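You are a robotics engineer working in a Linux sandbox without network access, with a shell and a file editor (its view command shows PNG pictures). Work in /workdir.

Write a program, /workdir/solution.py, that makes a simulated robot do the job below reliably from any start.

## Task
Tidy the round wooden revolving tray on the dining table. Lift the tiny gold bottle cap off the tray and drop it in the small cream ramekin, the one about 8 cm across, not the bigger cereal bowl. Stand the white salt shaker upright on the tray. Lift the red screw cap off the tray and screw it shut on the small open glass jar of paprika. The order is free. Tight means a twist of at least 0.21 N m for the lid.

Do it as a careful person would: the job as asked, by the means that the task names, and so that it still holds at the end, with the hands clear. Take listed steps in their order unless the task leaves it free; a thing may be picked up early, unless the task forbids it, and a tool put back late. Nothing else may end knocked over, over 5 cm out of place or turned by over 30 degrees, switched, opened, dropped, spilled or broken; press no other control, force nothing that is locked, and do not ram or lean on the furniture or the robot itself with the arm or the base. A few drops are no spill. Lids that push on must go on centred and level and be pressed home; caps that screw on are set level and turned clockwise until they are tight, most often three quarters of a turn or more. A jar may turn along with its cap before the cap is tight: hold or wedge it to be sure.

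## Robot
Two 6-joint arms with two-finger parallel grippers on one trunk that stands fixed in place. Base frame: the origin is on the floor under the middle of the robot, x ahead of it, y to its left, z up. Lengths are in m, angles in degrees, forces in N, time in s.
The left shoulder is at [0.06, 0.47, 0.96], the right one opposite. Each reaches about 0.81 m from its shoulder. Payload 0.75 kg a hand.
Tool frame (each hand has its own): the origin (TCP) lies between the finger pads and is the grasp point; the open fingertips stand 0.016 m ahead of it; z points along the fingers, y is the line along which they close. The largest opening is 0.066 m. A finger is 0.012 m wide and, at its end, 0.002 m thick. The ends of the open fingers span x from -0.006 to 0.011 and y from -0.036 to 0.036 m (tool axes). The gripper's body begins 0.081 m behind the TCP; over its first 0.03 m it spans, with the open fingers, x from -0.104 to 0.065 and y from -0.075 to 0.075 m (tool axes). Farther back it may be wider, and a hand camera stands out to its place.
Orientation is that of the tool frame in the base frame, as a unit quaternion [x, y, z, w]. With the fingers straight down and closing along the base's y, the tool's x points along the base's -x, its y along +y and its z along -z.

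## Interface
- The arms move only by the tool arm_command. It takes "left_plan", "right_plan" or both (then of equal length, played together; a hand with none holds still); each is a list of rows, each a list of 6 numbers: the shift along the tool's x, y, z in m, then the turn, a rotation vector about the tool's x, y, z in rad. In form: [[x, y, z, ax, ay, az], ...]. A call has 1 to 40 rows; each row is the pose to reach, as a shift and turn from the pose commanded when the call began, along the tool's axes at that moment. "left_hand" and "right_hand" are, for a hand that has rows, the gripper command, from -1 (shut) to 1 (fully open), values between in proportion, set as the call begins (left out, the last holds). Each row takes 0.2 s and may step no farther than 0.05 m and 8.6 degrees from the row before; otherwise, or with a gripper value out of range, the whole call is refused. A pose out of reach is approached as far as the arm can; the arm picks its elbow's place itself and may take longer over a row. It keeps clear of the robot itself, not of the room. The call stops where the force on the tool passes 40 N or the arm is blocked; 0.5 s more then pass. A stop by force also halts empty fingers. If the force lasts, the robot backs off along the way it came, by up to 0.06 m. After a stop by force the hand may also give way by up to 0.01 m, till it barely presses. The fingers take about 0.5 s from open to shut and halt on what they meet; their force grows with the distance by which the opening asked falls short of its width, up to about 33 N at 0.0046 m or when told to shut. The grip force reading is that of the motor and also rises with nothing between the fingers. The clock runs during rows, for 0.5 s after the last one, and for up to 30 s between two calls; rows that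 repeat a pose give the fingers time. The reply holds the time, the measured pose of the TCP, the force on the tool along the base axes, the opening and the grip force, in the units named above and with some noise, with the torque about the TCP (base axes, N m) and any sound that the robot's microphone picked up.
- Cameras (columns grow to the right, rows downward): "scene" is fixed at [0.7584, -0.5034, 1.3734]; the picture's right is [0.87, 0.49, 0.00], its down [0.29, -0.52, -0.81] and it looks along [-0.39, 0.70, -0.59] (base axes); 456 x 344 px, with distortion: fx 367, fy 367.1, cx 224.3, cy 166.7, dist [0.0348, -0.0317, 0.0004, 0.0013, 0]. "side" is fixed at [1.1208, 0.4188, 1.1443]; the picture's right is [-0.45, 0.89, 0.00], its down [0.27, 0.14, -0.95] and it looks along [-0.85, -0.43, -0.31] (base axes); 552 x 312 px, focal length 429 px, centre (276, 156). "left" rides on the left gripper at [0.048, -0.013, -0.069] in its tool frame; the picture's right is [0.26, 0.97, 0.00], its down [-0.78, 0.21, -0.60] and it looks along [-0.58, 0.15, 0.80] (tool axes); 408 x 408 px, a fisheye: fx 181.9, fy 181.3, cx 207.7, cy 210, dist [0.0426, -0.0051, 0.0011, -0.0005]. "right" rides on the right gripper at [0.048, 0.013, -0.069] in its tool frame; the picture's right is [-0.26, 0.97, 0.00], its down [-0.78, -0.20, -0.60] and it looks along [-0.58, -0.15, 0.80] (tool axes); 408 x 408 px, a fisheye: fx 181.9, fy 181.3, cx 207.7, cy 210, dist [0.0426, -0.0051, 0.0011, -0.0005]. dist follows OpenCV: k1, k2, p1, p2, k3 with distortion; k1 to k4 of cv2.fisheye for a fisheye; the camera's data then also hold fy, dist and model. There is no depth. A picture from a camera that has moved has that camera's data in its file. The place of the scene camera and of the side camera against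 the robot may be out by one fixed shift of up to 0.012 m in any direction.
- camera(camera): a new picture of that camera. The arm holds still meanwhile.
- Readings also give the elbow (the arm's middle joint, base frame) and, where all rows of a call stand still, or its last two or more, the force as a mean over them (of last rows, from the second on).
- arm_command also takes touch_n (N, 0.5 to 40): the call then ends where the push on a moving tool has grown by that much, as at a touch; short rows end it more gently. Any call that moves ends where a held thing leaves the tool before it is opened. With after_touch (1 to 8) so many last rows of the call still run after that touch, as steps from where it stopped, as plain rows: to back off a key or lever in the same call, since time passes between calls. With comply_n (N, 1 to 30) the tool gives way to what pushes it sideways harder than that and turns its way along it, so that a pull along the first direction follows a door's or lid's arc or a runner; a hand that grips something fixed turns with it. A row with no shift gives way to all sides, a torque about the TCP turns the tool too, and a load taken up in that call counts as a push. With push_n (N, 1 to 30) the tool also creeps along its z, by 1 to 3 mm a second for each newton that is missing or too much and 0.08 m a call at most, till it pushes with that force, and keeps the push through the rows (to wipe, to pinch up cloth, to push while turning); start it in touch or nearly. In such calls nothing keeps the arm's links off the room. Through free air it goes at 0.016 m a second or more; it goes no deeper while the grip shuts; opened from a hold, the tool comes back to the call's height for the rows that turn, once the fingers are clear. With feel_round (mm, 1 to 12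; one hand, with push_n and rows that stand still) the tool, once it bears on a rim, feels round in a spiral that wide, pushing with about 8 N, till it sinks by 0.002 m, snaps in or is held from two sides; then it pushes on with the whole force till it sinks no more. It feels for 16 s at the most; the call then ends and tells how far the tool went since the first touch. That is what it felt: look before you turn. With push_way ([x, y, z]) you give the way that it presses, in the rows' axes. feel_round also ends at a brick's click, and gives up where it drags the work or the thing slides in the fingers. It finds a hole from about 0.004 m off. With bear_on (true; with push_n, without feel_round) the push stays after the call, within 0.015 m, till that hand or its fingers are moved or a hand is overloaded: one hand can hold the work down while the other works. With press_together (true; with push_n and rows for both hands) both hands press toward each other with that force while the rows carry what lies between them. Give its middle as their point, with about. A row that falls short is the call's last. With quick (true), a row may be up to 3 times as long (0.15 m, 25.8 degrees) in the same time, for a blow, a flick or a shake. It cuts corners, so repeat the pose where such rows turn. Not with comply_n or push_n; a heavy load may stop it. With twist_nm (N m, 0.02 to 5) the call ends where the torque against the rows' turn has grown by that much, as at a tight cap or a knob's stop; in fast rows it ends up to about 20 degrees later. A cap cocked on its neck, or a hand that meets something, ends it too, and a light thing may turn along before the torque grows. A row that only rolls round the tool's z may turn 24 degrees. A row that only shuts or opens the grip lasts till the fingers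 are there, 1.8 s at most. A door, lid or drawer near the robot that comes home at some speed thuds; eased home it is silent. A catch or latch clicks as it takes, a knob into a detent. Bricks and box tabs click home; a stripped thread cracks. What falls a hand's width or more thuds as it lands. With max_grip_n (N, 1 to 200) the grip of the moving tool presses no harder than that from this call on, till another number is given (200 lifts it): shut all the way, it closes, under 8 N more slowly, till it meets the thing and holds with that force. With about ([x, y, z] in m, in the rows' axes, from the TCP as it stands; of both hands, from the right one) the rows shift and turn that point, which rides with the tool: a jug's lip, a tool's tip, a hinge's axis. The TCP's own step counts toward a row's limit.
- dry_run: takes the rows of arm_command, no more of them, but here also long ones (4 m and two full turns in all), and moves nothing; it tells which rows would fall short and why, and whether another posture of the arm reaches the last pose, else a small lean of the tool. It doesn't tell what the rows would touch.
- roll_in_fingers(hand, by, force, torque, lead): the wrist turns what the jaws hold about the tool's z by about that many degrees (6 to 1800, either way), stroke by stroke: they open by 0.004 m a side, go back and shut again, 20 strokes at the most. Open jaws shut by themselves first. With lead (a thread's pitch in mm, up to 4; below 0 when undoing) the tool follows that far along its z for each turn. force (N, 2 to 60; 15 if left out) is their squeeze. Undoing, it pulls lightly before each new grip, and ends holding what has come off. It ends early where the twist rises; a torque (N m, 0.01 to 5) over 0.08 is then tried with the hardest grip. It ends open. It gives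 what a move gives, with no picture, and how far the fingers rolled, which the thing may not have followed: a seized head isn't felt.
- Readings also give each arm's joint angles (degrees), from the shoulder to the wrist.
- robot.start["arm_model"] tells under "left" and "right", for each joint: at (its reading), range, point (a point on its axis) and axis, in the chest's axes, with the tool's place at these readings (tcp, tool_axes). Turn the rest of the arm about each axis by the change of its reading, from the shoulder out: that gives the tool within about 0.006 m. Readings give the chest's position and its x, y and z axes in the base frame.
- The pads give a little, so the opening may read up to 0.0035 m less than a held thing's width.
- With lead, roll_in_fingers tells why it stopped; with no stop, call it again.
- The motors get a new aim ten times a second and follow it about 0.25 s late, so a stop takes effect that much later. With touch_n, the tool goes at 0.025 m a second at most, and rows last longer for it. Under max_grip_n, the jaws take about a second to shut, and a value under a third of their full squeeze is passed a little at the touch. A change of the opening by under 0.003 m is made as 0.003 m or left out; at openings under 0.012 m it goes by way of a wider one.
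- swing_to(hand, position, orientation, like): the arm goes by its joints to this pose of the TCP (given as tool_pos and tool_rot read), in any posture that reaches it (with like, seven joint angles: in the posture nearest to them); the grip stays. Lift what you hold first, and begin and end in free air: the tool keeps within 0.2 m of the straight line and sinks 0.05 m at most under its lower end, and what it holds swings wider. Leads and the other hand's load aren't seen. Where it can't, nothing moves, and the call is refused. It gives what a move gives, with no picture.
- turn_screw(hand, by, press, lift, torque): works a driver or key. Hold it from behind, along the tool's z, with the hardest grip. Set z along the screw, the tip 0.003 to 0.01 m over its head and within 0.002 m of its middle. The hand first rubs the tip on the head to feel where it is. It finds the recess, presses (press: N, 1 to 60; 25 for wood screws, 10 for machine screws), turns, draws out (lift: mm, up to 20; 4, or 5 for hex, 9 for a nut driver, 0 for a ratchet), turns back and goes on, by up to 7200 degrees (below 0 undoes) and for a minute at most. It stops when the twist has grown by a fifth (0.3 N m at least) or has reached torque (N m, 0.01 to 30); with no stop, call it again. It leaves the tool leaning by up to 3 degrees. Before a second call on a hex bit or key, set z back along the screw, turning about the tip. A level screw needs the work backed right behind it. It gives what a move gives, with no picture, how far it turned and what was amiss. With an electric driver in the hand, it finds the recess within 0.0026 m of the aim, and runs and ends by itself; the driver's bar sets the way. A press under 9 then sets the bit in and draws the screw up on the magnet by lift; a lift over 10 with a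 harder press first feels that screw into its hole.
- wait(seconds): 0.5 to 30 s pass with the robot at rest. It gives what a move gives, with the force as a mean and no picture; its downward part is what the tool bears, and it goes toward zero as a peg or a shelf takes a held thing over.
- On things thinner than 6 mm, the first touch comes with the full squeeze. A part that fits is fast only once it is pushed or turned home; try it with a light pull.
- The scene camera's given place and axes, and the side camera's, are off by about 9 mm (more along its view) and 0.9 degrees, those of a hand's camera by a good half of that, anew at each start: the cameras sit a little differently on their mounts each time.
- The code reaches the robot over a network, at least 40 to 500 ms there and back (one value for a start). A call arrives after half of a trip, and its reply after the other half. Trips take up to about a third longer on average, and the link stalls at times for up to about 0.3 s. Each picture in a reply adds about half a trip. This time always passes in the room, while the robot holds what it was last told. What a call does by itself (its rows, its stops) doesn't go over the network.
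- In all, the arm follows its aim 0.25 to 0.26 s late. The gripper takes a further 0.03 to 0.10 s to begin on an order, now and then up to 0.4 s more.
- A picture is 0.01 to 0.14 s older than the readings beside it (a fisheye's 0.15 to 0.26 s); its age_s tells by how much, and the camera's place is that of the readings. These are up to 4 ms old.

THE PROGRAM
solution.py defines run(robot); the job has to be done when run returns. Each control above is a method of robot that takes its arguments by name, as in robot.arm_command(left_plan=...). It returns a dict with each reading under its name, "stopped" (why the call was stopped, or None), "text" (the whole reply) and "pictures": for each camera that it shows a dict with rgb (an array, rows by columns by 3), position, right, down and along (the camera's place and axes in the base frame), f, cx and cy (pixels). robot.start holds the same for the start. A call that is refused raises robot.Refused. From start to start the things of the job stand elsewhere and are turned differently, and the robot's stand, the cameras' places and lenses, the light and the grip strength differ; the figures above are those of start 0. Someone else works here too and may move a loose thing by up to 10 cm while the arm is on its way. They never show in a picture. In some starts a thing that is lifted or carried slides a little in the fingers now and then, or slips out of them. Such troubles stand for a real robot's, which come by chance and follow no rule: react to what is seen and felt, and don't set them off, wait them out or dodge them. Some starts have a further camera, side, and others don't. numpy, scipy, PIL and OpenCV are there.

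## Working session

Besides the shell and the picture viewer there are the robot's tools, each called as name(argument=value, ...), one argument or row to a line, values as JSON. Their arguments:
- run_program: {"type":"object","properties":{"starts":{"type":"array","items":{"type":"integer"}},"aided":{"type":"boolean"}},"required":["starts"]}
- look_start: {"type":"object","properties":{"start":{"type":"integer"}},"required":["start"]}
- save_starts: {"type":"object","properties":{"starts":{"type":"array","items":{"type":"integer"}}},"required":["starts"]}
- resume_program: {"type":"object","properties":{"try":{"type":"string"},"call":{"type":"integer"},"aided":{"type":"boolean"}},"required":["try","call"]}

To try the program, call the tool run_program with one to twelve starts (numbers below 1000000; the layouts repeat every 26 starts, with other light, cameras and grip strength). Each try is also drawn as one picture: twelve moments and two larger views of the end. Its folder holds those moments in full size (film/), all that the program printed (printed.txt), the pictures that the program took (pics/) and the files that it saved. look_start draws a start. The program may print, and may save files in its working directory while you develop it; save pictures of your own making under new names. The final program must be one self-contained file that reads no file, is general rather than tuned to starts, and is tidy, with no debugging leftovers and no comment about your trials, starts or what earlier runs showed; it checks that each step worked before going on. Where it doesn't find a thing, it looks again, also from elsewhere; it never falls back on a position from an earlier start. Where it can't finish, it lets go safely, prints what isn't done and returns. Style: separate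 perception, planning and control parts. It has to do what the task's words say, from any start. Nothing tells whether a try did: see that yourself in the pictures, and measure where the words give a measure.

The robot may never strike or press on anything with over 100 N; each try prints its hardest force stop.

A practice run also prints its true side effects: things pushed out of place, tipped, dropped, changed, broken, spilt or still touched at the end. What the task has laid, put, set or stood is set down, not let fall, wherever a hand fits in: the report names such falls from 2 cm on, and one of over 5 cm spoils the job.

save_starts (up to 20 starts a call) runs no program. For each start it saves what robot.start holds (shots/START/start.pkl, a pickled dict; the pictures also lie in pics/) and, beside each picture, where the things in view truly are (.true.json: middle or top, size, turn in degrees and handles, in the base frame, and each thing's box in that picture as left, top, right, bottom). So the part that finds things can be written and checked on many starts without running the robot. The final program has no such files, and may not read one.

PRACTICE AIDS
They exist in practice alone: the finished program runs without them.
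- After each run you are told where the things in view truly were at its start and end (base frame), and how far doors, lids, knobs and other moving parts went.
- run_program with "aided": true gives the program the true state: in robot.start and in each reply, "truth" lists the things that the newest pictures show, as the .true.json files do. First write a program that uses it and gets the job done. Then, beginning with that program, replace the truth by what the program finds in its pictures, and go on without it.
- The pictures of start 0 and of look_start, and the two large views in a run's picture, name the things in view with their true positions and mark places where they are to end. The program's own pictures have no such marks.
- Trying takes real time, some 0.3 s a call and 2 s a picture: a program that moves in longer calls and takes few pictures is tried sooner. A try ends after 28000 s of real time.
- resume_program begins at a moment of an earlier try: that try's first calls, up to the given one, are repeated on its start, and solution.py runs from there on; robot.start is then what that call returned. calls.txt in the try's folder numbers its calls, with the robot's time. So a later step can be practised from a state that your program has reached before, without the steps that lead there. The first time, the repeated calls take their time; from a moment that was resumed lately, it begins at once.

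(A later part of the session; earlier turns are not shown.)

```bash
cd /workdir; ls; ls dev dev/src; wc -l dev/src/*.py; ls runs | tail -20
```

```text
dev
pics
runs
shots
solution.py
start0
dev:
__pycache__
beside.py
build.sh
captest.py
colours.py
crop.py
devsol.py
ds.py
ed.py
edge.pkl
epi.py
errfit.py
exp.py
exp2.py
exp3.py
exp4.py
exp5.py
fallen.py
geo.py
h2.py
h3.py
holdmap.py
jt.py
kin0.py
lag.py
lag2.py
lay.py
lib0.py
mont.py
ortho.py
pecks.py
plantest.py
ram.pkl
rec.py
replay.py
rescuetest.py
rimtest.py
s1.png
s2.png
seats.py
sfm.py
sfm_005_start1.pkl
sfm_005_start28.pkl
sfm_005_start7.pkl
sheet.py
sol.py
sol_019.py
sol_020.py
src
src_020
src_026
src_034
src_038
src_041
study.py
summary.py
surv.pkl
survey2.py
survtest.py
tl.py
tr.sh
tracer.py
verdict.py

dev/src:
a_head.py
b_geom.py
c_cam.py
d_find.py
e_plan.py
f_ctrl.py
g_job.py
    28 dev/src/a_head.py
   128 dev/src/b_geom.py
   184 dev/src/c_cam.py
   292 dev/src/d_find.py
   627 dev/src/e_plan.py
   287 dev/src/f_ctrl.py
   659 dev/src/g_job.py
  2205 total
041_start210
041_start211
041_start212
041_start213
041_start214
041_start215
042_start214
042_start216
042_start220
042_start225
043_start214
043_start220
043_start222
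043_start225
044_start211
044_start212
044_start216
044_start217
044_start222
044_start224
```

```bash
cd /workdir; cat dev/tr.sh; dev/tr.sh 044_start224 70 115 2>&1 | cut -c1-220
```

```text
#!/bin/bash
# tr.sh run first last : the trace between two calls
awk -v a=$2 -v b=$3 '{ if (match($0,/\[[0-9]+ [0-9.]+s\]/)) n=substr($0,RSTART+1,RLENGTH)+0; if (n>=a && n<=b) print }' /workdir/runs/$1/trace.txt | grep -v "> park\|cam {" | sed -E "s/^ +//; s/ +/ /g; s/\[ /[/g; s/'(left|right)_hand'/h/" | cut -c1-${4:-130}
[70 131.6s] arm1 r p[392.7 -15.7 57.1] t-0 y35 l0 F[-8 -13 -1] T-0.01 g39.9 
[71 133.0s] arm2 {h: 0.82} r p[392.8 -15.6 57.2] t-0 y35 l0 F[1 2 1] T-0.05 g59.8 
[72 135.1s] arm6 r p[392.9 -16.3 114.6] t-1 y35 l0 F[1 0 -8] T-0.01 g59.8 
[73 136.5s] arm2 {h: 1.0} r p[393.9 -15.4 117.1] t-0 y35 l-0 F[12 17 -3] T0.00 g65.8 
[74 138.0s] arm3 r p[394.2 -14.9 122.9] t-0 y35 l-0 F[-2 -1 -7] T-0.00 g65.8 
[75 142.2s] arm17 r p[316.6 -459.2 334.4] t2 y0 l1 F[13 3 6] T0.03 g65.8 
[76 143.7s] arm3 r p[310.4 -467.8 328.5] t0 y-0 l1 F[7 2 6] T0.06 g65.8 
> drop_cap()
> cap_in_ramekin()
> search(ramekin)
> look_round(ramekin)
[77 147.8s] arm15 l p[394.2 41.2 201.3] t0 y0 l0 F[-18 24 -6] T0.02 g66.1 
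= best_place(ramekin) -> ([393. 42. 0.] 0.724) err [-6. -2.]
= look_round -> True
= cap_shows_in([393. 42. 0.]) -> False
= cap_in_ramekin -> False
> look_round(bottle cap)
[80 152.9s] arm15 l p[320.7 464.3 329. ] t0 y-1 l-1 F[13 0 7] T-0.05 g66.1 
[81 154.3s] arm3 l p[309.9 472. 330.1] t0 y-0 l-1 F[13 0 7] T-0.05 g66.1 
[82 158.3s] arm16 r p[394.2 -19. 196.8] t3 y0 l-0 F[-15 -23 -6] T0.00 g65.8 
= best_place(bottle cap) -> ([395.8 -20.9 0. ] 0.608) err [-4.2 0.1]
= look_round -> True
> fetch(bottle cap 42)
> choose([395.8 -20.9 0. ])
= choose -> Choice(35 right t6 y50)
> pick(bottle cap)
> approach(bottle cap)
> choose([395.8 -20.9 0. ])
= choose -> Choice(35 right t6 y50)
[84 164.3s] arm12 r p[396.9 -21.4 192.6] t6 y50 l0 F[6 8 6] T-0.07 g65.8 
[85 166.5s] arm7 r p[396.8 -20.9 110.6] t6 y50 l-0 F[2 5 6] T-0.02 g65.8 
= best_place(ramekin) -> ([394. 43. 0.] 0.764) err [-5. -1.]
= best_place(bottle cap) -> ([394.8 -20.9 0. ] 0.583) err [-5.2 0.1]
[87 169.1s] arm3 r p[395.8 -23.8 107.6] t6 y50 l0 F[6 8 -2] T0.01 g65.8 
[88 171.0s] arm5 r p[395.6 -21.5 58.4] t6 y50 l-0 F[2 2 5] T-0.03 g65.8 
= best_place(ramekin) -> ([394. 44. 0.] 0.744) err [-5. 0.]
= best_place(bottle cap) -> ([394.8 -20.9 0. ] 0.541) err [-5.2 0.1]
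= approach -> Choice(35 right t6 y50)
> straddle_flat(right bottle cap P[395.1 -22.3 15.9])
[90 173.1s] arm2 {h: 0.3} r p[394.7 -21.7 56.2] t6 y50 l-0 F[-6 -9 4] T0.03 g43.0 
[91 174.7s] arm4 r p[394. -24.2 33. ] t6 y50 l0 F[-9 -10 4] T0.01 g43.0 
[92 176.1s] arm3 r p[395.8 -22.2 27.9] t6 y50 l-0 F[-8 -10 5] T-0.03 g43.0 
[93 177.3s] arm2 r p[396.1 -21.8 25.7] t6 y50 l-0 F[-5 -8 3] T0.06 g43.0 
[94 178.6s] arm2 r p[394.8 -23.3 22.1] t6 y50 l0 F[-5 -7 5] T0.03 g43.0 
[95 179.8s] arm2 r p[394.9 -23.1 19.2] t6 y50 l0 F[-4 -6 5] T0.01 g43.0 
[96 181.0s] arm2 r p[394.7 -23. 17.3] t6 y50 l0 F[-6 -10 7] T0.00 g43.0 
[97 182.3s] arm2 r p[395. -23. 17.2] t6 y50 l0 F[-5 -8 10] T-0.00 g43.7 
[98 183.5s] arm2 r p[395.2 -22.9 17.2] t6 y50 l0 F[-8 -12 13] T-0.04 g43.7 
[99 184.9s] arm3 r p[393.9 -24.9 27. ] t6 y50 l1 F[6 8 -8] T-0.02 g43.0 
= best_place(bottle cap) -> ([394.8 -20.9 0. ] 0.294) err [-5.2 0.1]
= pinpoint(bottle cap [394.8 -20.9 0. ]) -> [395.6 -22.1 0. ]
[101 186.9s] arm3 r p[397. -23.6 27.2] t6 y50 l-0 F[6 10 -7] T0.03 g43.0 
[102 188.3s] arm3 r p[396.1 -23.9 21.8] t6 y50 l0 F[-7 -9 3] T0.01 g43.0 
[103 189.5s] arm2 r p[396.4 -23.7 20.3] t6 y50 l0 F[-8 -11 4] T-0.00 g43.0 
[104 190.7s] arm2 r p[396.7 -23.7 18.5] t6 y50 l-0 F[-9 -13 4] T0.02 g43.0 
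[105 191.9s] arm2 r p[396.3 -23.7 17.4] t6 y50 l-0 F[-11 -15 3] T0.00 g43.0 
[106 193.4s] arm2 {h: -1.0} r p[396.6 -23.4 17.3] t6 y50 l-0 F[0 -1 3] T-0.04 g0.0 
[107 195.0s] arm2 {h: 0.3} r p[396.8 -22.9 16.9] t6 y50 l-0 F[-1 0 3] T0.04 g42.7 
[108 197.1s] arm6 r p[396.1 -27.9 74.6] t6 y51 l-0 F[0 1 -8] T0.03 g42.7 
[109 198.6s] arm2 {h: 1.0} r p[396.7 -27.6 76.9] t6 y50 l-0 F[9 11 -6] T0.00 g65.8 
TROUBLE in pick(bottle cap): the fingers missed the bottle cap
> let_go()
[110 200.3s] arm4 r p[396. -28.9 94.8] t6 y51 l-0 F[0 2 -9] T0.01 g65.8 
[111 204.3s] arm16 r p[318.7 -460.7 338.7] t2 y1 l0 F[11 2 3] T0.07 g65.8 
[112 205.7s] arm3 r p[309.7 -469.5 335.8] t1 y-0 l1 F[11 2 6] T0.03 g65.8 
> drop_cap()
> cap_in_ramekin()
> search(ramekin)
> look_round(ramekin)
[113 209.7s] arm16 l p[391.5 40.4 200.6] t-0 y1 l1 F[-18 24 -7] T0.00 g66.1 
= best_place(ramekin) -> ([394. 41. 0.] 0.753) err [-5. -3.]
= look_round -> True
= cap_shows_in([394. 41. 0.]) -> False
= cap_in_ramekin -> False
> look_round(bottle cap)
```

```bash
cd /workdir; cat dev/src/g_job.py | sed -n 1,340p
```

```text
# ======================================================================================
# The job
# ======================================================================================

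class Handler:
    """Finding, taking and leaving things, each with its check."""

    def __init__(self, robot):
        self.rig, self.scene = Rig(robot), Scene()
        self.arms = list(self.rig.arms.values())
        self.misses = Counter()    # how many tries in a row to grip each thing have not worked out
        self.tray_turn = 0.0

    # ---- moving ----

    def other(self, arm):
        return next(other for other in self.arms if other is not arm)

    def travel(self, arm, goal):
        """Takes the hand to goal, over whatever stands in the way."""
        way = self.scene.route(arm, goal)
        summit = np.argmax(np.round([pose[2, 3] for pose in way], 4))
        if way[0][2, 3] > arm.pose[2, 3] + 0.003:
            arm.go(way[0])
        for leg in (way[:summit + 1], way[summit:]):    # the trailing arm must be up before it goes on
            if len(leg) > 1:
                arm.follow(thinned(leg, 0.02 if arm.load else 0.04))
        if abs(way[-1][2, 3] - goal[2, 3]) > 0.003:
            arm.go(goal)
        arm.check_load()

    def park(self, arm):
        home = survey_pose(arm, SURVEY[-1])
        if wrist_bends(arm, arm.pose)[0] < LEAST_BEND / 2 or arm.angles[4] < 0 or TRAY not in self.scene.places:
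            arm.go(within_reach(arm, raised(arm.pose, max(0.22 - arm.pose[2, 3], 0))))
            arm.swing(home)
        elif np.linalg.norm(between(arm.pose, home)[:3]) > 0.05:
            self.travel(arm, home)

    # ---- looking ----

    def survey_shots(self):
        """Moves the hands over the table; gives their pictures with the joint angles, as read."""
        stops = [(self.arms, stop) for stop in SURVEY]
        stops += [([arm], stop) for arm in self.arms for stop in SURVEY_ALONE + SURVEY[-1:]]
        shots = []
        for arms, stop in stops:
            self.rig.move({arm: arc(arm, arm.pose, survey_pose(arm, stop)) for arm in arms})
            if len(arms) > 1 or stop in SURVEY_ALONE:
                shots += [(arm.side, arm.angles, self.rig.picture(arm.side)) for arm in arms]
        return shots

    def placed(self, shots):
        for side, angles, view in shots:
            self.rig.arms[side].place_view(view, angles, self.rig.arms[side].gap)
        return [view for _, _, view in shots]

    def note(self, shape, views, middle=Scene.MIDDLE, half=Scene.HALF):
        """Notes where many pictures show a thing; tells whether they do."""
        place, score = self.scene.best_place(shape, views, middle, half, 0.002)
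        if score > 0.4 * from_afar(shape).convincing:
            self.scene.places[shape] = place
        return shape in self.scene.places

    def survey(self):
        """Calibrates the arms and cameras, and notes where everything stands."""
        for arm in self.arms:
            if arm.angles[2] < 30 * DEG:
                arm.swing(survey_pose(arm, SURVEY[0]))
        shots = self.survey_shots()
        if self.rig.calibration.fit(shots) < 300:
            raise Trouble("the hand cameras show too little to calibrate by")
        views = self.placed(shots)
        if not self.note(TRAY, views):
            raise Trouble("the tray is not to be seen")
        for shape in (LID, CAP):
            self.note(shape, views, self.scene.places[TRAY], (TRAY.edge[1],) * 2)
        for shape in (RAMEKIN, SHAKER, JAR):
            self.note(shape, views)
        grid = level_grid(Scene.MIDDLE, Scene.HALF, 0.005)
        inside = 0.005 * table_margin(views, grid, self.scene.places[TRAY]) > JAR.radius + 0.013
        self.scene.standing_room = grid[::2, ::2][inside[::2, ::2]]

    def spot(self, shape, view, reach=0.125):
        """Notes where one picture shows a thing, near where it was last seen; gives that place or None."""
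        expected = self.scene.last_seen(shape)
        form, place, score = self.scene.likeliest(shape, view, expected, reach)
        if place is None or score < form.convincing * (0.6 if apart(place, expected) < 0.012 else 1):
            return None
        self.scene.put(form, place)
        self.scene.ruled_out = []
        if form is not shape:
            raise Trouble(f"the {shape.name} has {'fallen over' if form is FALLEN_SHAKER else 'come upright'}")
        return place

    def look_round(self, shape):
        """Looks for a thing from several sides above where it was last seen; tells whether it is there."""
        place = self.scene.last_seen(shape)
        arm = min(self.arms, key=lambda arm: (arm.load is None, apart(arm.shoulder, place)))
        self.park(self.other(arm))
        for yaw in (0, 70, -70):
            self.travel(arm, vantage(arm, place, yaw * DEG))
            if self.spot(shape, arm.look(), 0.16) is not None:
                return True
        return False

    def search(self, shape):
        """Finds a thing that is not where it was, first near by, then all over the table."""
        if self.scene.last_seen(shape) is not None and self.look_round(shape):
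            return
        self.scene.places.pop(shape, None)
        if any(arm.load for arm in self.arms):
            raise Trouble(f"the {shape.name} is not where it was")
        for arm in self.arms:
            self.park(arm)
        views = self.placed(self.survey_shots())
        self.scene.ruled_out = []
        while len(self.scene.ruled_out) < 4 and self.note(shape, views):
            if self.look_round(shape):
                return
            self.scene.ruled_out.append(self.scene.places.pop(shape))
        for place in self.scene.fallen_hints(views) if shape.name == SHAKER.name else ():
            self.scene.lose(shape, place)
            if self.look_round(shape):
                return
        raise Trouble(f"the {shape.name} is not to be seen")

    def whereabouts(self, shape):
        if shape not in self.scene.places:
            self.search(shape)
        return self.scene.places[shape]

    def stands(self, shape, place, within):
        """Whether a thing is seen standing at place."""
        return self.look_round(shape) and apart(self.scene.places[shape], place) < within

    # ---- taking ----

    def choose(self, plan, place):
        """The better of the choices that plan(arm, place) makes for the two arms."""
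        return cheapest(plan(arm, place) for arm in self.arms)

    def approach(self, shape, plan):
        """Brings an open hand close to a thing, looking anew on the way; gives the choice that plan makes for it."""
        close, arm = BITES[shape].look, None    # an arm that has seen the thing in its place keeps the work if it can
        for looks in range(6):
            expected = self.whereabouts(shape)
            choice = arm and plan(arm, expected) or self.choose(plan, expected)
            if not choice:
                if not looks:
                    self.scene.lose(shape, expected)
                raise Trouble(f"no hand gets at the {shape.name}")
            height = close if arm else max(close, 0.09)
            self.park(self.other(choice.arm))
            self.travel(choice.arm, lookout(choice.arm, choice.pose, height))
            view = choice.arm.look()
            disturbed = self.scene.ramekin_moved(view, expected)
            place = self.spot(shape, view)
            if place is None:
                self.search(shape)
            elif height == close and np.linalg.norm(place - expected) < 0.006 and not disturbed:
                return choice._replace(pose=make_pose(place - expected) @ choice.pose)
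            arm = choice.arm if place is not None and apart(place, expected) < 0.02 else None
        raise Trouble(f"the {shape.name} is not found twice in one place")

    def straddle_flat(self, arm, shape, pose):
        """Sets the fingertips either side of a flat thing, just clear of the ground, which they first feel for."""
        expected = self.scene.places[shape]
        arm.grip(BITES[shape].gap)
        arm.creep(raised(pose, height) for height in (0.018, 0.011))
        if not arm.lower_to_touch(pose, 0.016):
            raise Trouble(f"the fingertips met nothing beside the {shape.name}")
        error = lowest_tip(arm.pose) - expected[2]
        arm.go(raised(arm.pose, 0.016))
        view = arm.look()
        if error > 0.01 or self.spot(shape, view, 0.007) is None:
            self.withdraw(arm, BITES[shape].gap)
            raise Trouble(f"the {shape.name} is no longer between the fingers")
        self.rig.calibration.felt(arm.side, error)
        place = self.scene.places[shape] = pinpoint(shape, view, self.scene.places[shape])
        pose = make_pose(place - expected + (place[2] + 0.0013 - lowest_tip(pose)) * UP) @ pose
        arm.creep(raised(pose, height) for height in (0.009, 0.004))
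        arm.lower_to(pose)

    def stays(self, shape, view):
        """Whether a close picture still shows a tall thing in its place; after a miss less will do."""
        place = self.scene.places[shape]
        if shape is CAPPED_JAR:
            return shows(shape, view, place)
        waists = level_grid(place + BITES[shape].height * UP, (0.005, 0.005), 0.001).reshape(-1, 3)
        axis = UP if shape is SHAKER else fallen_axis(self.scene.headings[shape])
        return shaker_fit(view, waists, axis)[0].max() > 0.47 - 0.03 * self.misses[shape]

    def straddle_tall(self, arm, shape, pose):
        """Brings the fingers either side of a tall thing, as long as it is seen to stay there."""
        if BITES[shape].gap < FULL_GAP:
            arm.grip(BITES[shape].gap)
        for distance in (0.06, 0.04, 0.02):
            arm.go(backed(arm, pose, distance))
            if not self.stays(shape, arm.look()):
                self.withdraw(arm, BITES[shape].gap)
                raise Trouble(f"the {shape.name} is no longer before the fingers")
        arm.creep(backed(arm, pose, distance) for distance in (0.008, 0.0))

    def pick(self, shape, plan):
        """Grips a thing in the way that plan chooses for its place; gives that choice."""
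        choice = self.approach(shape, plan)
        arm, pose = choice.arm, choice.pose
        self.misses[shape] += 1
        (self.straddle_flat if shape.height < 0.02 else self.straddle_tall)(arm, shape, pose)
        arm.grip(0)
        if not arm.holds(shape):
            self.withdraw(arm, BITES[shape].gap)
            raise Trouble(f"the fingers missed the {shape.name}")
        self.misses[shape] = 0
        place = self.scene.places.pop(shape)
        arm.load = Load(shape, place, stance(arm, pose)[3], wrist_bends(arm, pose),
                        arm.pose[2, 3] - place[2], inverse(arm.pose) @ make_pose(place))
        return choice

    def fetch(self, shape, plan, most_tilt):
        """Grips a thing by plan(arm, place, most_tilt); if no hand can, the thing is first brought nearer."""
        def direct(arm, place):
            return plan(arm, place, most_tilt)

        def handover(arm, place):
            return self.scene.transfer(arm, shape, place, spots, most_tilt)

        if self.misses[shape] > 1 and self.tray_angle(self.whereabouts(shape)):
            self.turn_tray(self.tray_angle(self.scene.places[shape]))
        for _ in range(3):
            place = self.whereabouts(shape)
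            if self.choose(direct, place):
                break
            free = self.scene.free_spots(self.arms, shape)[:30]
            spots = list(itertools.islice((spot for spot in free if self.choose(direct, spot)), 0, 12, 4))
            if self.choose(handover, place):
                choice = self.pick(shape, handover)
                self.set_down(choice.arm, choice.detail)
            elif self.tray_angle(place):
                self.turn_tray(self.tray_angle(place))
            elif shape is CAP:
                self.stroke_cap(CAP)
        return self.pick(shape, direct)

    # ---- leaving ----

    def withdraw(self, arm, gap=FULL_GAP):
        """Opens the hand and draws it back."""
        arm.grip(gap)
        arm.load = None
        arm.go(backed(arm, arm.pose, 0.06))
        if gap < FULL_GAP:
            arm.grip(FULL_GAP)

    def land(self, arm, pose):
        """Lowers the held thing through pose until it stands or slides up between the fingers, and lets go of it."""
        shape = arm.load.shape
        stands = arm.lower_to_touch(pose, 0.02)
        place = carry(arm.pose, arm.load.foot[:3, 3])
        self.scene.put(shape, np.r_[place[:2], self.scene.ground(place)])
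        arm.relax()
        self.withdraw(arm, BITES[shape].gap)
        if not stands:
            self.scene.lose(shape, place)
            raise Trouble(f"the {shape.name} slid in the fingers as it was set down")

    def bring(self, arm, pose):
        """Carries the held thing to where it rests with the hand in pose, and leaves it there."""
        self.travel(arm, raised(pose, 0.022))
        arm.go(raised(pose, 0.015))
        self.land(arm, pose)

    def set_down(self, arm, place):
        """Stands the held thing at place."""
        choice = self.scene.leave(arm, place)
        if not choice:
            raise Trouble(f"there is no room to set the {arm.load.shape.name} down")
        self.bring(arm, raised(choice.pose, place[2] + arm.load.hang - choice.pose[2, 3]))

    def let_go(self):
        """Frees both hands safely, the higher one first; what one still holds is set down."""
        for arm in sorted(self.arms, key=lambda arm: -arm.pose[2, 3]):
            load = arm.load
            if load and arm.holds(load.shape):
                if load.shape is CAPPED_JAR:
                    self.land(arm, raised(arm.pose, -0.004))
                else:
                    self.set_down(arm, load.origin)
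            elif load or arm.gap < FULL_GAP - 0.003:
                if load:
                    self.scene.lose(load.shape, arm.pose[:3, 3])
                arm.relax()
                self.withdraw(arm, FULL_GAP if load else HOLD_GAP)
        for arm in sorted(self.arms, key=lambda arm: -arm.pose[2, 3]):
            self.park(arm)

    # ---- strokes with the shut fingertips ----

    def stroke(self, arm, pose, way):
        """Lowers the shut fingertips through pose onto something, and takes it along the way with a light press."""
        arm.grip(SHUT_GAP)
        arm.creep(raised(pose, height) for height in (0.02, 0.012))
        touches = arm.lower_to_touch(pose, 0.014)
        if touches:
            poses = [raised(step, arm.pose[2, 3] - pose[2, 3]) for step in way]
            arm.work([arm.pose], press=4)
            arm.work(poses, press=4)
        arm.go(raised(arm.pose, 0.05))
        arm.grip(FULL_GAP)
        if not touches:
            raise Trouble("the fingertips met nothing to press on")

    def stroke_cap(self, form):
        """Topples the bottle cap if it stands on edge, or else draws it out of a tight corner."""
        _, arm, pose, way = self.approach(form, functools.partial(self.scene.cap_stroke, form))
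        self.scene.lose(form, way[-1][:3, 3])
        self.stroke(arm, pose, way)

    def tray_angle(self, place):
        """How far to turn the tray to bring place nearer to a shoulder; 0 if that is of no use."""
        tray = self.scene.places[TRAY]
        shoulder = min((arm.shoulder for arm in self.arms), key=lambda shoulder: apart(shoulder, tray))
        angle = wrap(heading(tray, shoulder) - heading(tray, place))
        useful = place[2] > 0 and apart(place, tray) > 0.02 and abs(angle) > 25 * DEG and apart(place, shoulder) > 0.57
        return np.clip(angle, -90 * DEG, 90 * DEG) if useful else 0.0

    def turn_tray(self, angle):
        """Takes the tray round anticlockwise with a light press of the shut fingertips."""
        choice = cheapest(self.scene.tray_stroke(arm, angle) for arm in self.arms)
        if not choice:
            raise Trouble("no hand can turn the tray")
        self.park(self.other(choice.arm))
        self.travel(choice.arm, raised(choice.pose, 0.04))
        self.stroke(choice.arm, choice.pose, choice.detail)
        self.tray_turn += angle
        for shape, place in self.scene.places.items():
            if place[2] > 0:
                self.scene.places[shape] = carry(swivel(self.scene.places[TRAY], angle * UP), place)
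```

```bash
cd /workdir; cat dev/src/g_job.py | sed -n 340,660p
```

```text
    def turn_tray_back(self):
        while abs(wrap(self.tray_turn)) > 5 * DEG:
            self.turn_tray(np.clip(-wrap(self.tray_turn), -90 * DEG, 90 * DEG))


class Job(Handler):
    """The three steps of the job."""

    # Where to aim, relative to the jar's mouth as seen, each time the red cap has landed on the rim.
    AIMS = np.vstack([np.zeros((2, 3)), 0.0018 * spokes(np.array([0, 180, 60, 240, 120, 300]) * DEG)])
    SEATED_LID = 0.0895         # the height of the red cap's foot over the neck, before it is turned
    THREAD_LEAD = 0.0046 / (2 * np.pi)
    LEAST_TURN = 150 * DEG      # a red cap that stops sooner is cocked
    SNUG, FIRM = 0.17, 0.3      # twists in N m, read at the wrist, whose friction adds up to 0.2
    TIGHT = 0.18                # the sum of what the twist has exceeded FIRM by, step after step

    def __init__(self, robot):
        super().__init__(robot)
        self.jar_home = None
        self.lid_origin = None
        self.lid_turn = 0.0
        self.lid_seated = self.lid_tight = self.cap_lifted = False

    # ---- the red cap ----

    def close_jar(self):
        if self.lid_seated and CAPPED_JAR not in self.scene.places:
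            self.lid_seated = self.lid_tight
            self.search(CAPPED_JAR)
            self.lid_seated = True
        if not self.lid_seated:
            self.seat_lid()
        if not self.lid_tight:
            holder = self.hold_jar()
            self.screw(self.other(holder), holder)
            self.let_go()

    def restore_jar(self):
        """Puts the jar back if it had to be moved."""
        if self.lid_seated:
            if apart(self.whereabouts(CAPPED_JAR), self.jar_home) > 0.015:
                self.shift_jar(self.jar_home)
            if not self.stands(CAPPED_JAR, self.jar_home, 0.03):
                self.search(CAPPED_JAR)
                raise Trouble("the jar does not stand in its place")

    def seat_lid(self):
        """Fetches the red cap and sets it level over the jar's neck."""
        self.whereabouts(JAR)
        arm = self.fetch(LID, self.scene.lid_transfer, 33).arm
        self.lid_origin = arm.load.origin
        for offset in self.AIMS:
            jar, seat = self.aim_at_mouth(arm)
            poses = hooking_poses(arm, make_pose(offset) @ seat, jar + offset + JAR.height * UP)
            self.travel(arm, raised(poses[0], 0.028))
            arm.creep(raised(poses[0], height) for height in (0.016, 0.009, 0.004))
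            arm.check_load()
            arm.lower_to(poses[0])
            for pose in poses[1:]:
                arm.work([pose])
            arm.lower_to_touch(poses[-1], 0.012)
            arm.check_load()
            if seat[2, 3] - arm.pose[2, 3] > 0.0065:
                self.scene.places[CAPPED_JAR] = self.scene.places.pop(JAR)
                self.jar_home = jar if self.jar_home is None else self.jar_home
                self.lid_turn, self.lid_seated = 0.0, True
                arm.relax()
                self.withdraw(arm)
                return
            arm.go(raised(seat, 0.025))
        raise Trouble("the red cap does not go over the jar's neck")

    def aim_at_mouth(self, arm):
        """Measures the jar and the held red cap in one picture; gives the jar's place and the pose with rim on rim."""
        for _ in range(6):
            expected = self.scene.places[JAR]
            seat = self.scene.leave(arm, expected + JAR.height * UP)
            overlook = self.scene.overlook(arm, expected, seat.pose) if seat else None
            if overlook is None:
                raise Trouble("the hand with the red cap does not get at the jar")
            self.travel(arm, overlook)
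            arm.settle(overlook, 0.002, tries=1)
            view = arm.look()
            if self.spot(JAR, view) is None:
                self.search(JAR)
                continue
            jar = jar_axis(view, self.scene.places[JAR])
            if jar is None or apart(jar, view.eye) > 0.004:
                continue
            lid = lid_from_above(view, arm.pose @ arm.load.foot)
            if lid is None:
                raise Trouble("the red cap has shifted in the fingers")
            self.scene.places[JAR] = jar
            foot = inverse(arm.pose) @ lid
            shift = jar + JAR.height * UP - (seat.pose @ foot)[:3, 3]
            hang = seat.pose[2, 3] + shift[2] - JAR.height
            if abs(hang - arm.load.hang) > 0.0025:    # else the height that was felt at the grip is the better one
                arm.load = arm.load._replace(hang=hang, foot=foot)
            shift[2] += arm.load.hang - hang
            return jar, make_pose(shift) @ seat.pose
        raise Trouble("the jar's mouth is not seen clearly")

    def shift_jar(self, goal):
        """Moves the jar to goal, gripped by its body and kept just above the table."""
        arm = self.pick(CAPPED_JAR, lambda arm, place: self.scene.shift(arm, place, goal)).arm
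        start, take = arm.load.origin, arm.pose
        way = self.scene.jar_way(start, goal)
        if way is None:
            raise Trouble("the jar's way is blocked")
        poses = [make_pose(point - start) @ take for point in way]
        arm.go(raised(take, 0.007))
        arm.follow([raised(pose, 0.007) for pose in poses[1:]])
        arm.check_load()
        self.land(arm, poses[-1])

    def hold_jar(self):
        """Has one hand take the jar from the side, where the other can get at it from above; gives that hand."""
        for patience in (12, 20, 30, 40, 60):
            station = self.scene.station(self.arms, patience)
            if not station:
                break
            if station.detail is not None:
                self.shift_jar(station.detail)
            elif self.flank_jar(station):
                station.arm.relax()
                station.arm.grip(0)
                if not station.arm.holds(CAPPED_JAR):
                    raise Trouble("the second hand missed the jar")
                return station.arm
        raise Trouble("there is no place where both hands get at the jar")

    def flank_jar(self, hold):
        """Brings a level hand's fingers either side of the jar, correcting by sight; tells whether it reaches."""
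        arm, jar = hold.arm, self.scene.places[CAPPED_JAR]
        self.park(self.other(arm))
        arm.swing(within_reach(arm, raised(backed(arm, hold.pose, 0.085), 0.11)))
        arm.grip(HOLD_GAP)
        for distance in (0.085, 0.05):
            arm.go(backed(arm, hold.pose, distance))
            shift = lid_from_beside(arm.look(), jar + self.SEATED_LID * UP)
            if shift is None:
                self.park(arm)
                self.search(CAPPED_JAR)
                return False
            self.rig.calibration.level_errors[arm.side] += shift
            hold = self.scene.hold(arm, jar)
            if not hold:
                self.park(arm)
                return False
        arm.creep(backed(arm, hold.pose, distance) for distance in (0.04, 0.022, 0.01, 0.0))
        return True

    def screw(self, arm, holder):
        """Turns the red cap on the held jar clockwise, stroke by stroke, until it is tight."""
        jar, snug, strain = self.scene.places[CAPPED_JAR], False, 0.0
        first, last = screwing_stroke(arm, jar, holder)
        self.travel(arm, within_reach(arm, raised(screwing_pose(arm, jar, first), 0.04)))
        arm.grip(SCREW_GAP)
        while self.lid_turn < 900 * DEG:
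            self.grip_lid_on_jar(arm, first)
            arm.roll(0, 0.004)
            while stance(arm, arm.pose)[4] > last + 8 * DEG:
                angle = (2.5 if strain else 6 if snug else 16) * DEG
                arm.roll(angle, angle * self.THREAD_LEAD)
                self.lid_turn += angle
                snug = arm.twist > self.SNUG
                strain += max(arm.twist - self.FIRM, 0)
                if strain > self.TIGHT:
                    if self.lid_turn < self.LEAST_TURN:
                        self.take_lid_off(arm, holder, first, last)
                        raise Trouble("the red cap sat cocked on the jar")
                    self.lid_tight = True
                    return
            self.let_lid_go(arm, first)
        self.lid_turn = self.LEAST_TURN
        raise Trouble("the red cap does not get tight")

    def grip_lid_on_jar(self, arm, yaw):
        grid, scores = score_places(CAPPED_JAR, [arm.look()], self.scene.places[CAPPED_JAR], (0.02, 0.02), 0.0005)
        if scores.max() < 0.6 * CAPPED_JAR.convincing:
            raise Trouble("the red cap is not seen on the held jar")
        jar = self.scene.places[CAPPED_JAR] = grid.reshape(-1, 3)[scores.argmax()]
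        pose = raised(screwing_pose(arm, jar, yaw), -np.clip(self.lid_turn * self.THREAD_LEAD, 0, 0.003))
        arm.creep(raised(pose, height) for height in (0.018, 0.008, 0.0))
        arm.grip(0)
        if not arm.holds(LID):
            raise Trouble("the fingers missed the red cap on the held jar")

    def let_lid_go(self, arm, yaw):
        """Opens the fingers, lifts them off the red cap and rolls the hand to yaw."""
        arm.relax()
        arm.grip(SCREW_GAP)
        arm.go(raised(arm.pose, 0.025))
        above = raised(screwing_pose(arm, self.scene.places[CAPPED_JAR], yaw), 0.035)
        arm.follow(arc(arm, arm.pose, within_reach(arm, above)))

    def take_lid_off(self, arm, holder, first, last):
        """Undoes what the red cap has been turned, lifts it off and frees the jar."""
        while True:
            angle = first - stance(arm, arm.pose)[4]
            arm.relax()
            arm.roll(-angle, -angle * self.THREAD_LEAD)
            self.lid_turn -= angle
            if self.lid_turn < -20 * DEG:
                break
            self.let_lid_go(arm, last)
            self.grip_lid_on_jar(arm, last)
        foot = self.scene.places[CAPPED_JAR] + self.SEATED_LID * UP
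        arm.load = Load.of(arm, arm.pose, LID, foot)._replace(origin=self.lid_origin)
        self.scene.places[JAR], self.lid_seated = self.scene.places.pop(CAPPED_JAR), False
        arm.go(within_reach(arm, raised(arm.pose, 0.04)))
        holder.relax()
        self.withdraw(holder, HOLD_GAP)
        self.park(holder)

    # ---- the bottle cap ----

    def drop_cap(self):
        self.whereabouts(RAMEKIN)
        if self.cap_lifted:
            if self.cap_in_ramekin():
                return
            if not self.look_round(CAP) and self.look_round(EDGEWISE_CAP):
                self.stroke_cap(EDGEWISE_CAP)
        drops = {arm: self.scene.drop(arm) for arm in self.arms}
        arm = self.fetch(CAP, lambda arm, place, most_tilt: drops[arm] and cheapest(
            self.scene.grip(arm, CAP, place, tilt) for tilt in tilts_to(most_tilt)), 42).arm
        self.cap_lifted = True
        for _ in range(5):
            expected, choice = self.scene.places[RAMEKIN], self.scene.drop(arm)
            if not choice:
                raise Trouble("the hand with the bottle cap does not get at the ramekin")
            self.travel(arm, lookout(arm, choice.pose, 0.06))
            place = self.spot(RAMEKIN, arm.look())
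            if place is None:
                self.search(RAMEKIN)
            elif apart(place, expected) < 0.012:
                break
        else:
            raise Trouble("the ramekin is not found twice in one place")
        pose = make_pose(place - expected) @ choice.pose
        arm.creep(raised(pose, height) for height in (0.03, 0.012, 0.0))
        arm.grip(BITES[CAP].gap)
        arm.load = None
        arm.go(raised(pose, 0.03))
        arm.grip(FULL_GAP)
        if not self.cap_in_ramekin():
            self.scene.lose(CAP, place)
            raise Trouble("the bottle cap is not in the ramekin")

    def cap_in_ramekin(self):
        """Looks into the ramekin with the nearer hand."""
        self.search(RAMEKIN)
        place = self.scene.places[RAMEKIN]
        arm = min(self.arms, key=lambda arm: apart(arm.pose[:3, 3], place))
        return cap_shows_in(arm.look(), place)

    # ---- the salt shaker ----

    def stand_shaker(self):
        self.look_round(TRAY)
        middle = self.scene.places[TRAY] + TRAY_FLOOR * UP

        def plan(arm, place, most_tilt):
            goals = [middle + offset * spokes(heading(middle, arm.shoulder)) for offset in (0, 0.025, 0.04, 0.05)]
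            return self.scene.transfer(arm, SHAKER, place, goals, most_tilt)

        if FALLEN_SHAKER in self.scene.places:
            self.right_shaker()
            if self.stands(SHAKER, middle, 0.055):
                return
        choice = self.fetch(SHAKER, plan, 72)
        self.set_down(choice.arm, choice.detail)
        if not self.stands(SHAKER, middle, 0.066):
            raise Trouble("the salt shaker does not stand on the tray")

    def right_shaker(self):
        """Stands the fallen salt shaker up on the tray, laying it there first if need be."""
        for _ in range(4):
            self.search(FALLEN_SHAKER)
            _, arm, _, (form, place, pose) = self.pick(FALLEN_SHAKER, functools.partial(self.scene.rescue, self.arms))
            arm.load = Load.of(arm, pose, form, place)
            self.bring(arm, pose)
            if form is SHAKER:
                return
        raise Trouble("no hand can stand the fallen salt shaker up")


def free_hands(job):
    """Lets go of everything and parks the arms, in spite of trouble on the way."""
    for _ in range(3):
        with contextlib.suppress(Trouble):
            return job.let_go()


def attempt(job, step, undone):
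    """Does a step, freeing the hands and trying again after trouble; tells whether it got done."""
    for _ in range(8):
        try:
            if any(arm.load for arm in job.arms):
                raise Trouble("a hand finds no way to set down what it holds")
            step()
            return True
        except Trouble as trouble:
            reason = trouble
        free_hands(job)
    print(f"Not done: {undone}, because {reason}.")
    return False


def run(robot):
    job = Job(robot)
    if attempt(job, job.survey, "nothing has been tidied"):
        attempt(job, job.close_jar, "the red cap is not screwed shut on the jar")
        attempt(job, job.restore_jar, "the jar is not back in its place")
        attempt(job, job.drop_cap, "the bottle cap is not in the ramekin")
        attempt(job, job.turn_tray_back, "the tray is not turned back")
        attempt(job, job.stand_shaker, "the salt shaker does not stand on the tray")
        free_hands(job)
```

```bash
cd /workdir; ls runs/044_start224; ls runs/044_start224/pics | tr '\n' ' '; cat dev/exp5.py | head -70; grep -n "cap" runs/044_start224/printed.txt | head
```

```text
calls.txt
film
film.png
log.pkl
pics
printed.txt
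solution.py
trace.txt
000_left.json 000_left.png 000_right.json 000_right.png 000_scene.json 000_scene.png 000_side.json 000_side.png 002_left.json 002_left.png 003_right.json 003_right.png 006_left.json 006_left.png 007_right.json 007_right.png 009_left.json 009_left.png 010_right.json 010_right.png 013_left.json 013_left.png 014_right.json 014_right.png 017_left.json 017_left.png 018_right.json 018_right.png 020_left.json 020_left.png 021_right.json 021_right.png 024_left.json 024_left.png 025_right.json 025_right.png 027_left.json 027_left.png 028_right.json 028_right.png 031_left.json 031_left.png 032_right.json 032_right.png 035_left.json 035_left.png 037_left.json 037_left.png 041_right.json 041_right.png 044_right.json 044_right.png 049_right.json 049_right.png 053_right.json 053_right.png 067_right.json 067_right.png 096_left.json 096_left.png 097_left.json 097_left.png 102_right.json 102_right.png 105_right.json 105_right.png 109_right.json 109_right.png 121_right.json 121_right.png 138_left.json 138_left.png 139_left.json 139_left.png 143_right.json 143_right.png 147_right.json 147_right.png 149_right.json 149_right.png 152_right.json 152_right.png 155_right.json 155_right.png 158_right.json 158_right.png 161_right.json 161_right.png 165_right.json 165_right.png 168_right.json 168_right.png 170_right.json 170_right.png 175_left.json 175_left.png 176_right.json 176_right.png 178_left.json 178_left.png 179_right.json 179_right.png 182_left.json 182_left.png 183_right.json 183_right.png 185_left.json 185_left.png 186_right.json 186_right.png 188_left.json 188_left.png 189_right.json 189_right.png 191_left.json 191_left.png 192_right.json 192_right.png 194_left.json 194_left.png 195_right.json 195_right.png 198_left.json 198_left.png 199_right.json 199_right.png 201_left.json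 201_left.png 202_right.json 202_right.png 204_left.json 204_left.png 206_left.json 206_left.png 210_right.json 210_right.png 212_right.json 212_right.png 216_left.json 216_left.png 218_left.json 218_left.png 221_left.json 221_left.png 225_left.json 225_left.png 227_left.json 227_left.png 230_left.json 230_left.png 233_left.json 233_left.png 236_left.json 236_left.png 239_left.json 239_left.png 242_left.json 242_left.png 245_left.json 245_left.png 248_left.json 248_left.png 251_left.json 251_left.png 253_left.json 253_left.png 257_left.json 257_left.png 260_left.json 260_left.png 262_left.json 262_left.png 266_left.json 266_left.png 268_left.json 268_left.png 271_left.json 271_left.png 273_left.json 273_left.png 276_left.json 276_left.png 280_left.json 280_left.png 282_left.json 282_left.png 285_left.json 285_left.png 288_left.json 288_left.png 290_left.json 290_left.png 294_left.json 294_left.png 297_left.json 297_left.png 299_left.json 299_left.png 302_left.json 302_left.png 306_left.json 306_left.png 308_left.json 308_left.png 311_left.json 311_left.png 314_left.json 314_left.png 316_left.json 316_left.png 320_left.json 320_left.png 323_left.json 323_left.png 325_left.json 325_left.png 329_left.json 329_left.png 330_left.json 330_left.png 333_left.json 333_left.png 335_left.json 335_left.png 340_left.json 340_left.png 341_left.json 341_left.png 344_left.json 344_left.png 346_left.json 346_left.png 349_left.json 349_left.png 352_left.json 352_left.png 355_left.json 355_left.png 358_left.json 358_left.png 361_left.json 361_left.png 363_left.json 363_left.png 366_left.json 366_left.png 369_left.json 369_left.png 372_left.json 372_left.png 375_left.json 375_left.png 378_left.json 378_left.png 380_left.json 380_left.png 383_left.json 383_left.png 386_left.json 386_left.png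 389_left.json 389_left.png 392_left.json 392_left.png 395_left.json 395_left.png 397_left.json 397_left.png 401_left.json 401_left.png 402_left.json 402_left.png 405_left.json 405_left.png 407_left.json 407_left.png 412_left.json 412_left.png 413_left.json 413_left.png 416_left.json 416_left.png 418_left.json 418_left.png 421_left.json 421_left.png 424_left.json 424_left.png 426_left.json 426_left.png 430_left.json 430_left.png 433_left.json 433_left.png 435_left.json 435_left.png 438_left.json 438_left.png 441_left.json 441_left.png 443_left.json 443_left.png 446_left.json 446_left.png 450_left.json 450_left.png 452_left.json 452_left.png 455_left.json 455_left.png 458_left.json 458_left.png 460_left.json 460_left.png 463_left.json 463_left.png 466_left.json 466_left.png 468_left.json 468_left.png 473_left.json 473_left.png 474_left.json 474_left.png 477_left.json 477_left.png 479_left.json 479_left.png 482_left.json 482_left.png 485_left.json 485_left.png 487_left.json 487_left.png 490_left.json 490_left.png 493_left.json 493_left.png 496_left.json 496_left.png 499_left.json 499_left.png 502_left.json 502_left.png 504_left.json 504_left.png 507_left.json 507_left.png 510_left.json 510_left.png 512_left.json 512_left.png 515_left.json 515_left.png 519_left.json 519_left.png 521_left.json 521_left.png 524_left.json 524_left.png 527_left.json 527_left.png 529_left.json 529_left.png """dev: stands the cap on edge on purpose, takes pictures, topples it by the truth, drags it"""
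import sys; sys.path.insert(0,'/workdir/dev')
import sol as S, tracer, numpy as np
from sol import *
def tr(rec):
    t=rec.truth['bottle cap']; return t['centre'],t.get('tilt'),t['yaw']
def stand_on_edge(job,rec,rng,on_tray):
    sc=job.scene; T=sc.places[TRAY]
    def plan(a,p): return sc.best_grip(a,CAP,[Choice(abs(y),a,grip_pose(a,CAP,p,-36*DEG,y)) for y in yaws_at(33*DEG)])
    if not job.choose(plan,job.whereabouts(CAP)):
        arm=job.fetch(CAP,lambda a,p,m: cheapest(sc.grip(a,CAP,p,t) for t in tilts_to(m)),42).arm
        spots=sorted(sc.free_spots([arm],CAP),key=lambda s: abs(apart(s,arm.shoulder)-0.36))
        job.set_down(arm,next(s for s in spots if job.choose(plan,s) and sc.leave(arm,s)))
    arm=job.pick(CAP,plan).arm
    for n in range(4000):
        p=np.r_[rng.uniform((0.25,-0.5),(0.6,0.5)),0]; p[2]=sc.ground(p)
        if n<3000 and (p[2]>0)!=on_tray: continue
        if p[2]==0 and apart(sc.standing_room,p).min()>0.008 or 0.135<apart(p,T)<0.185 or any(apart(p,q)<o.radius+0.025 for o,q in sc.others(CAP)): continue
        y=rng.uniform(-25,25)*DEG; pose=hand_pose(arm,p+0.0145*UP,53*DEG,y)@make_pose(-0.013*UP)
        if easy(arm,raised(pose,0.03)) and wrist_bends(arm,pose)[0]<-LEAST_BEND and sc.room(arm,[pose,raised(pose,.03),backed(arm,pose,.03)],0.043,CAP).min()>0.001: break
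    else: print('no lay'); raise Trouble('no lay')
    arm.go(within_reach(arm,raised(arm.pose,0.17))); arm.swing(raised(pose,0.18)); arm.creep(raised(pose,h) for h in (0.05,0.025,0.015)); arm.lower_to_touch(pose,0.008); arm.grip(0.043); arm.load=None
    arm.go(backed(arm,arm.pose,0.03)); arm.go(raised(arm.pose,0.04)); arm.grip(FULL_GAP); sc.lose(CAP,p); job.park(arm)
    return p,heading(arm.shoulder,p)+y,arm
class Got(Exception): pass
def drop_in_corner(job,rec,rng,arm):
    sc=job.scene; T=sc.places[TRAY]; R=sc.places[RAMEKIN]
    for n in range(60):
        p=R+(0.057+0.01*rng.random())*spokes(heading(R,T)+rng.normal(0,0.8))
        if apart(p,T)<0.181 or any(apart(p,q)<o.radius+0.014 for o,q in sc.others(CAP)): continue
        if n<40 and job.choose(lambda a,q: cheapest(sc.grip(a,CAP,q,t) for t in tilts_to(42)),p): continue
        ch=sc.leave(arm,p+0.043*UP) or cheapest(sc.grip(arm,CAP,p+0.043*UP,t) for t in tilts_to(42))
        if ch: break
    job.travel(arm,raised(ch.pose,0.02)); arm.creep([raised(ch.pose,0.008),ch.pose]); arm.grip(0.04); sc.lose(CAP,p); arm.load=None; free_hands(job)
def main(rec):
    job=Job(rec); job.survey(); sc=job.scene; rng=np.random.default_rng(int(abs(rec.start['left_force'][0]*1000+rec.start['right_force'][1]*77+rec.start['right_tool_pos'][1]*1e4)))
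    fetch=job.fetch
    def grab(*a): raise Got(fetch(*a).arm)
    def recover(label,last=False):
        job.fetch=fetch if last else grab; n=len(rec.log)
        try: ok=attempt(job,job.drop_cap,'cap'); arm=None
        except Got as g: arm=g.args[0]; ok='held'
        job.fetch=fetch; job.cap_lifted=True
        first=next((t for _,_,r in rec.log[n+3:] for t in r.get('truth') or [] if t['name']=='bottle cap'),{})
        print('[%d-%d] %s'%(n,len(rec.log),label),first.get('centre'),first.get('tilt'),ok); return arm
    arm=recover('first')
    for k in range(2):
        if not arm: break
        try: drop_in_corner(job,rec,rng,arm)
        except Trouble: free_hands(job)
        arm=recover('corner')
    if arm:
        try:
            spots=sorted(sc.free_spots([arm],CAP),key=lambda s: abs(apart(s,arm.shoulder)-0.38))
            job.set_down(arm,next(s for s in spots if sc.leave(arm,s)))
            stand_on_edge(job,rec,rng,rng.random()<0.5)
        except Trouble: free_hands(job)
        recover('edge',True)
    free_hands(job)
def run(robot): tracer.traced(S,robot,main)
2:[109] T: the fingers missed the bottle cap
3:[225] T: the bottle cap is not found twice in one place
4:[283] T: the bottle cap is not found twice in one place
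5:[293] T: no hand gets at the bottle cap
6:[351] T: the bottle cap is not found twice in one place
7:[361] T: no hand gets at the bottle cap
8:Not done: cap, because the bottle cap is not found twice in one place.
```

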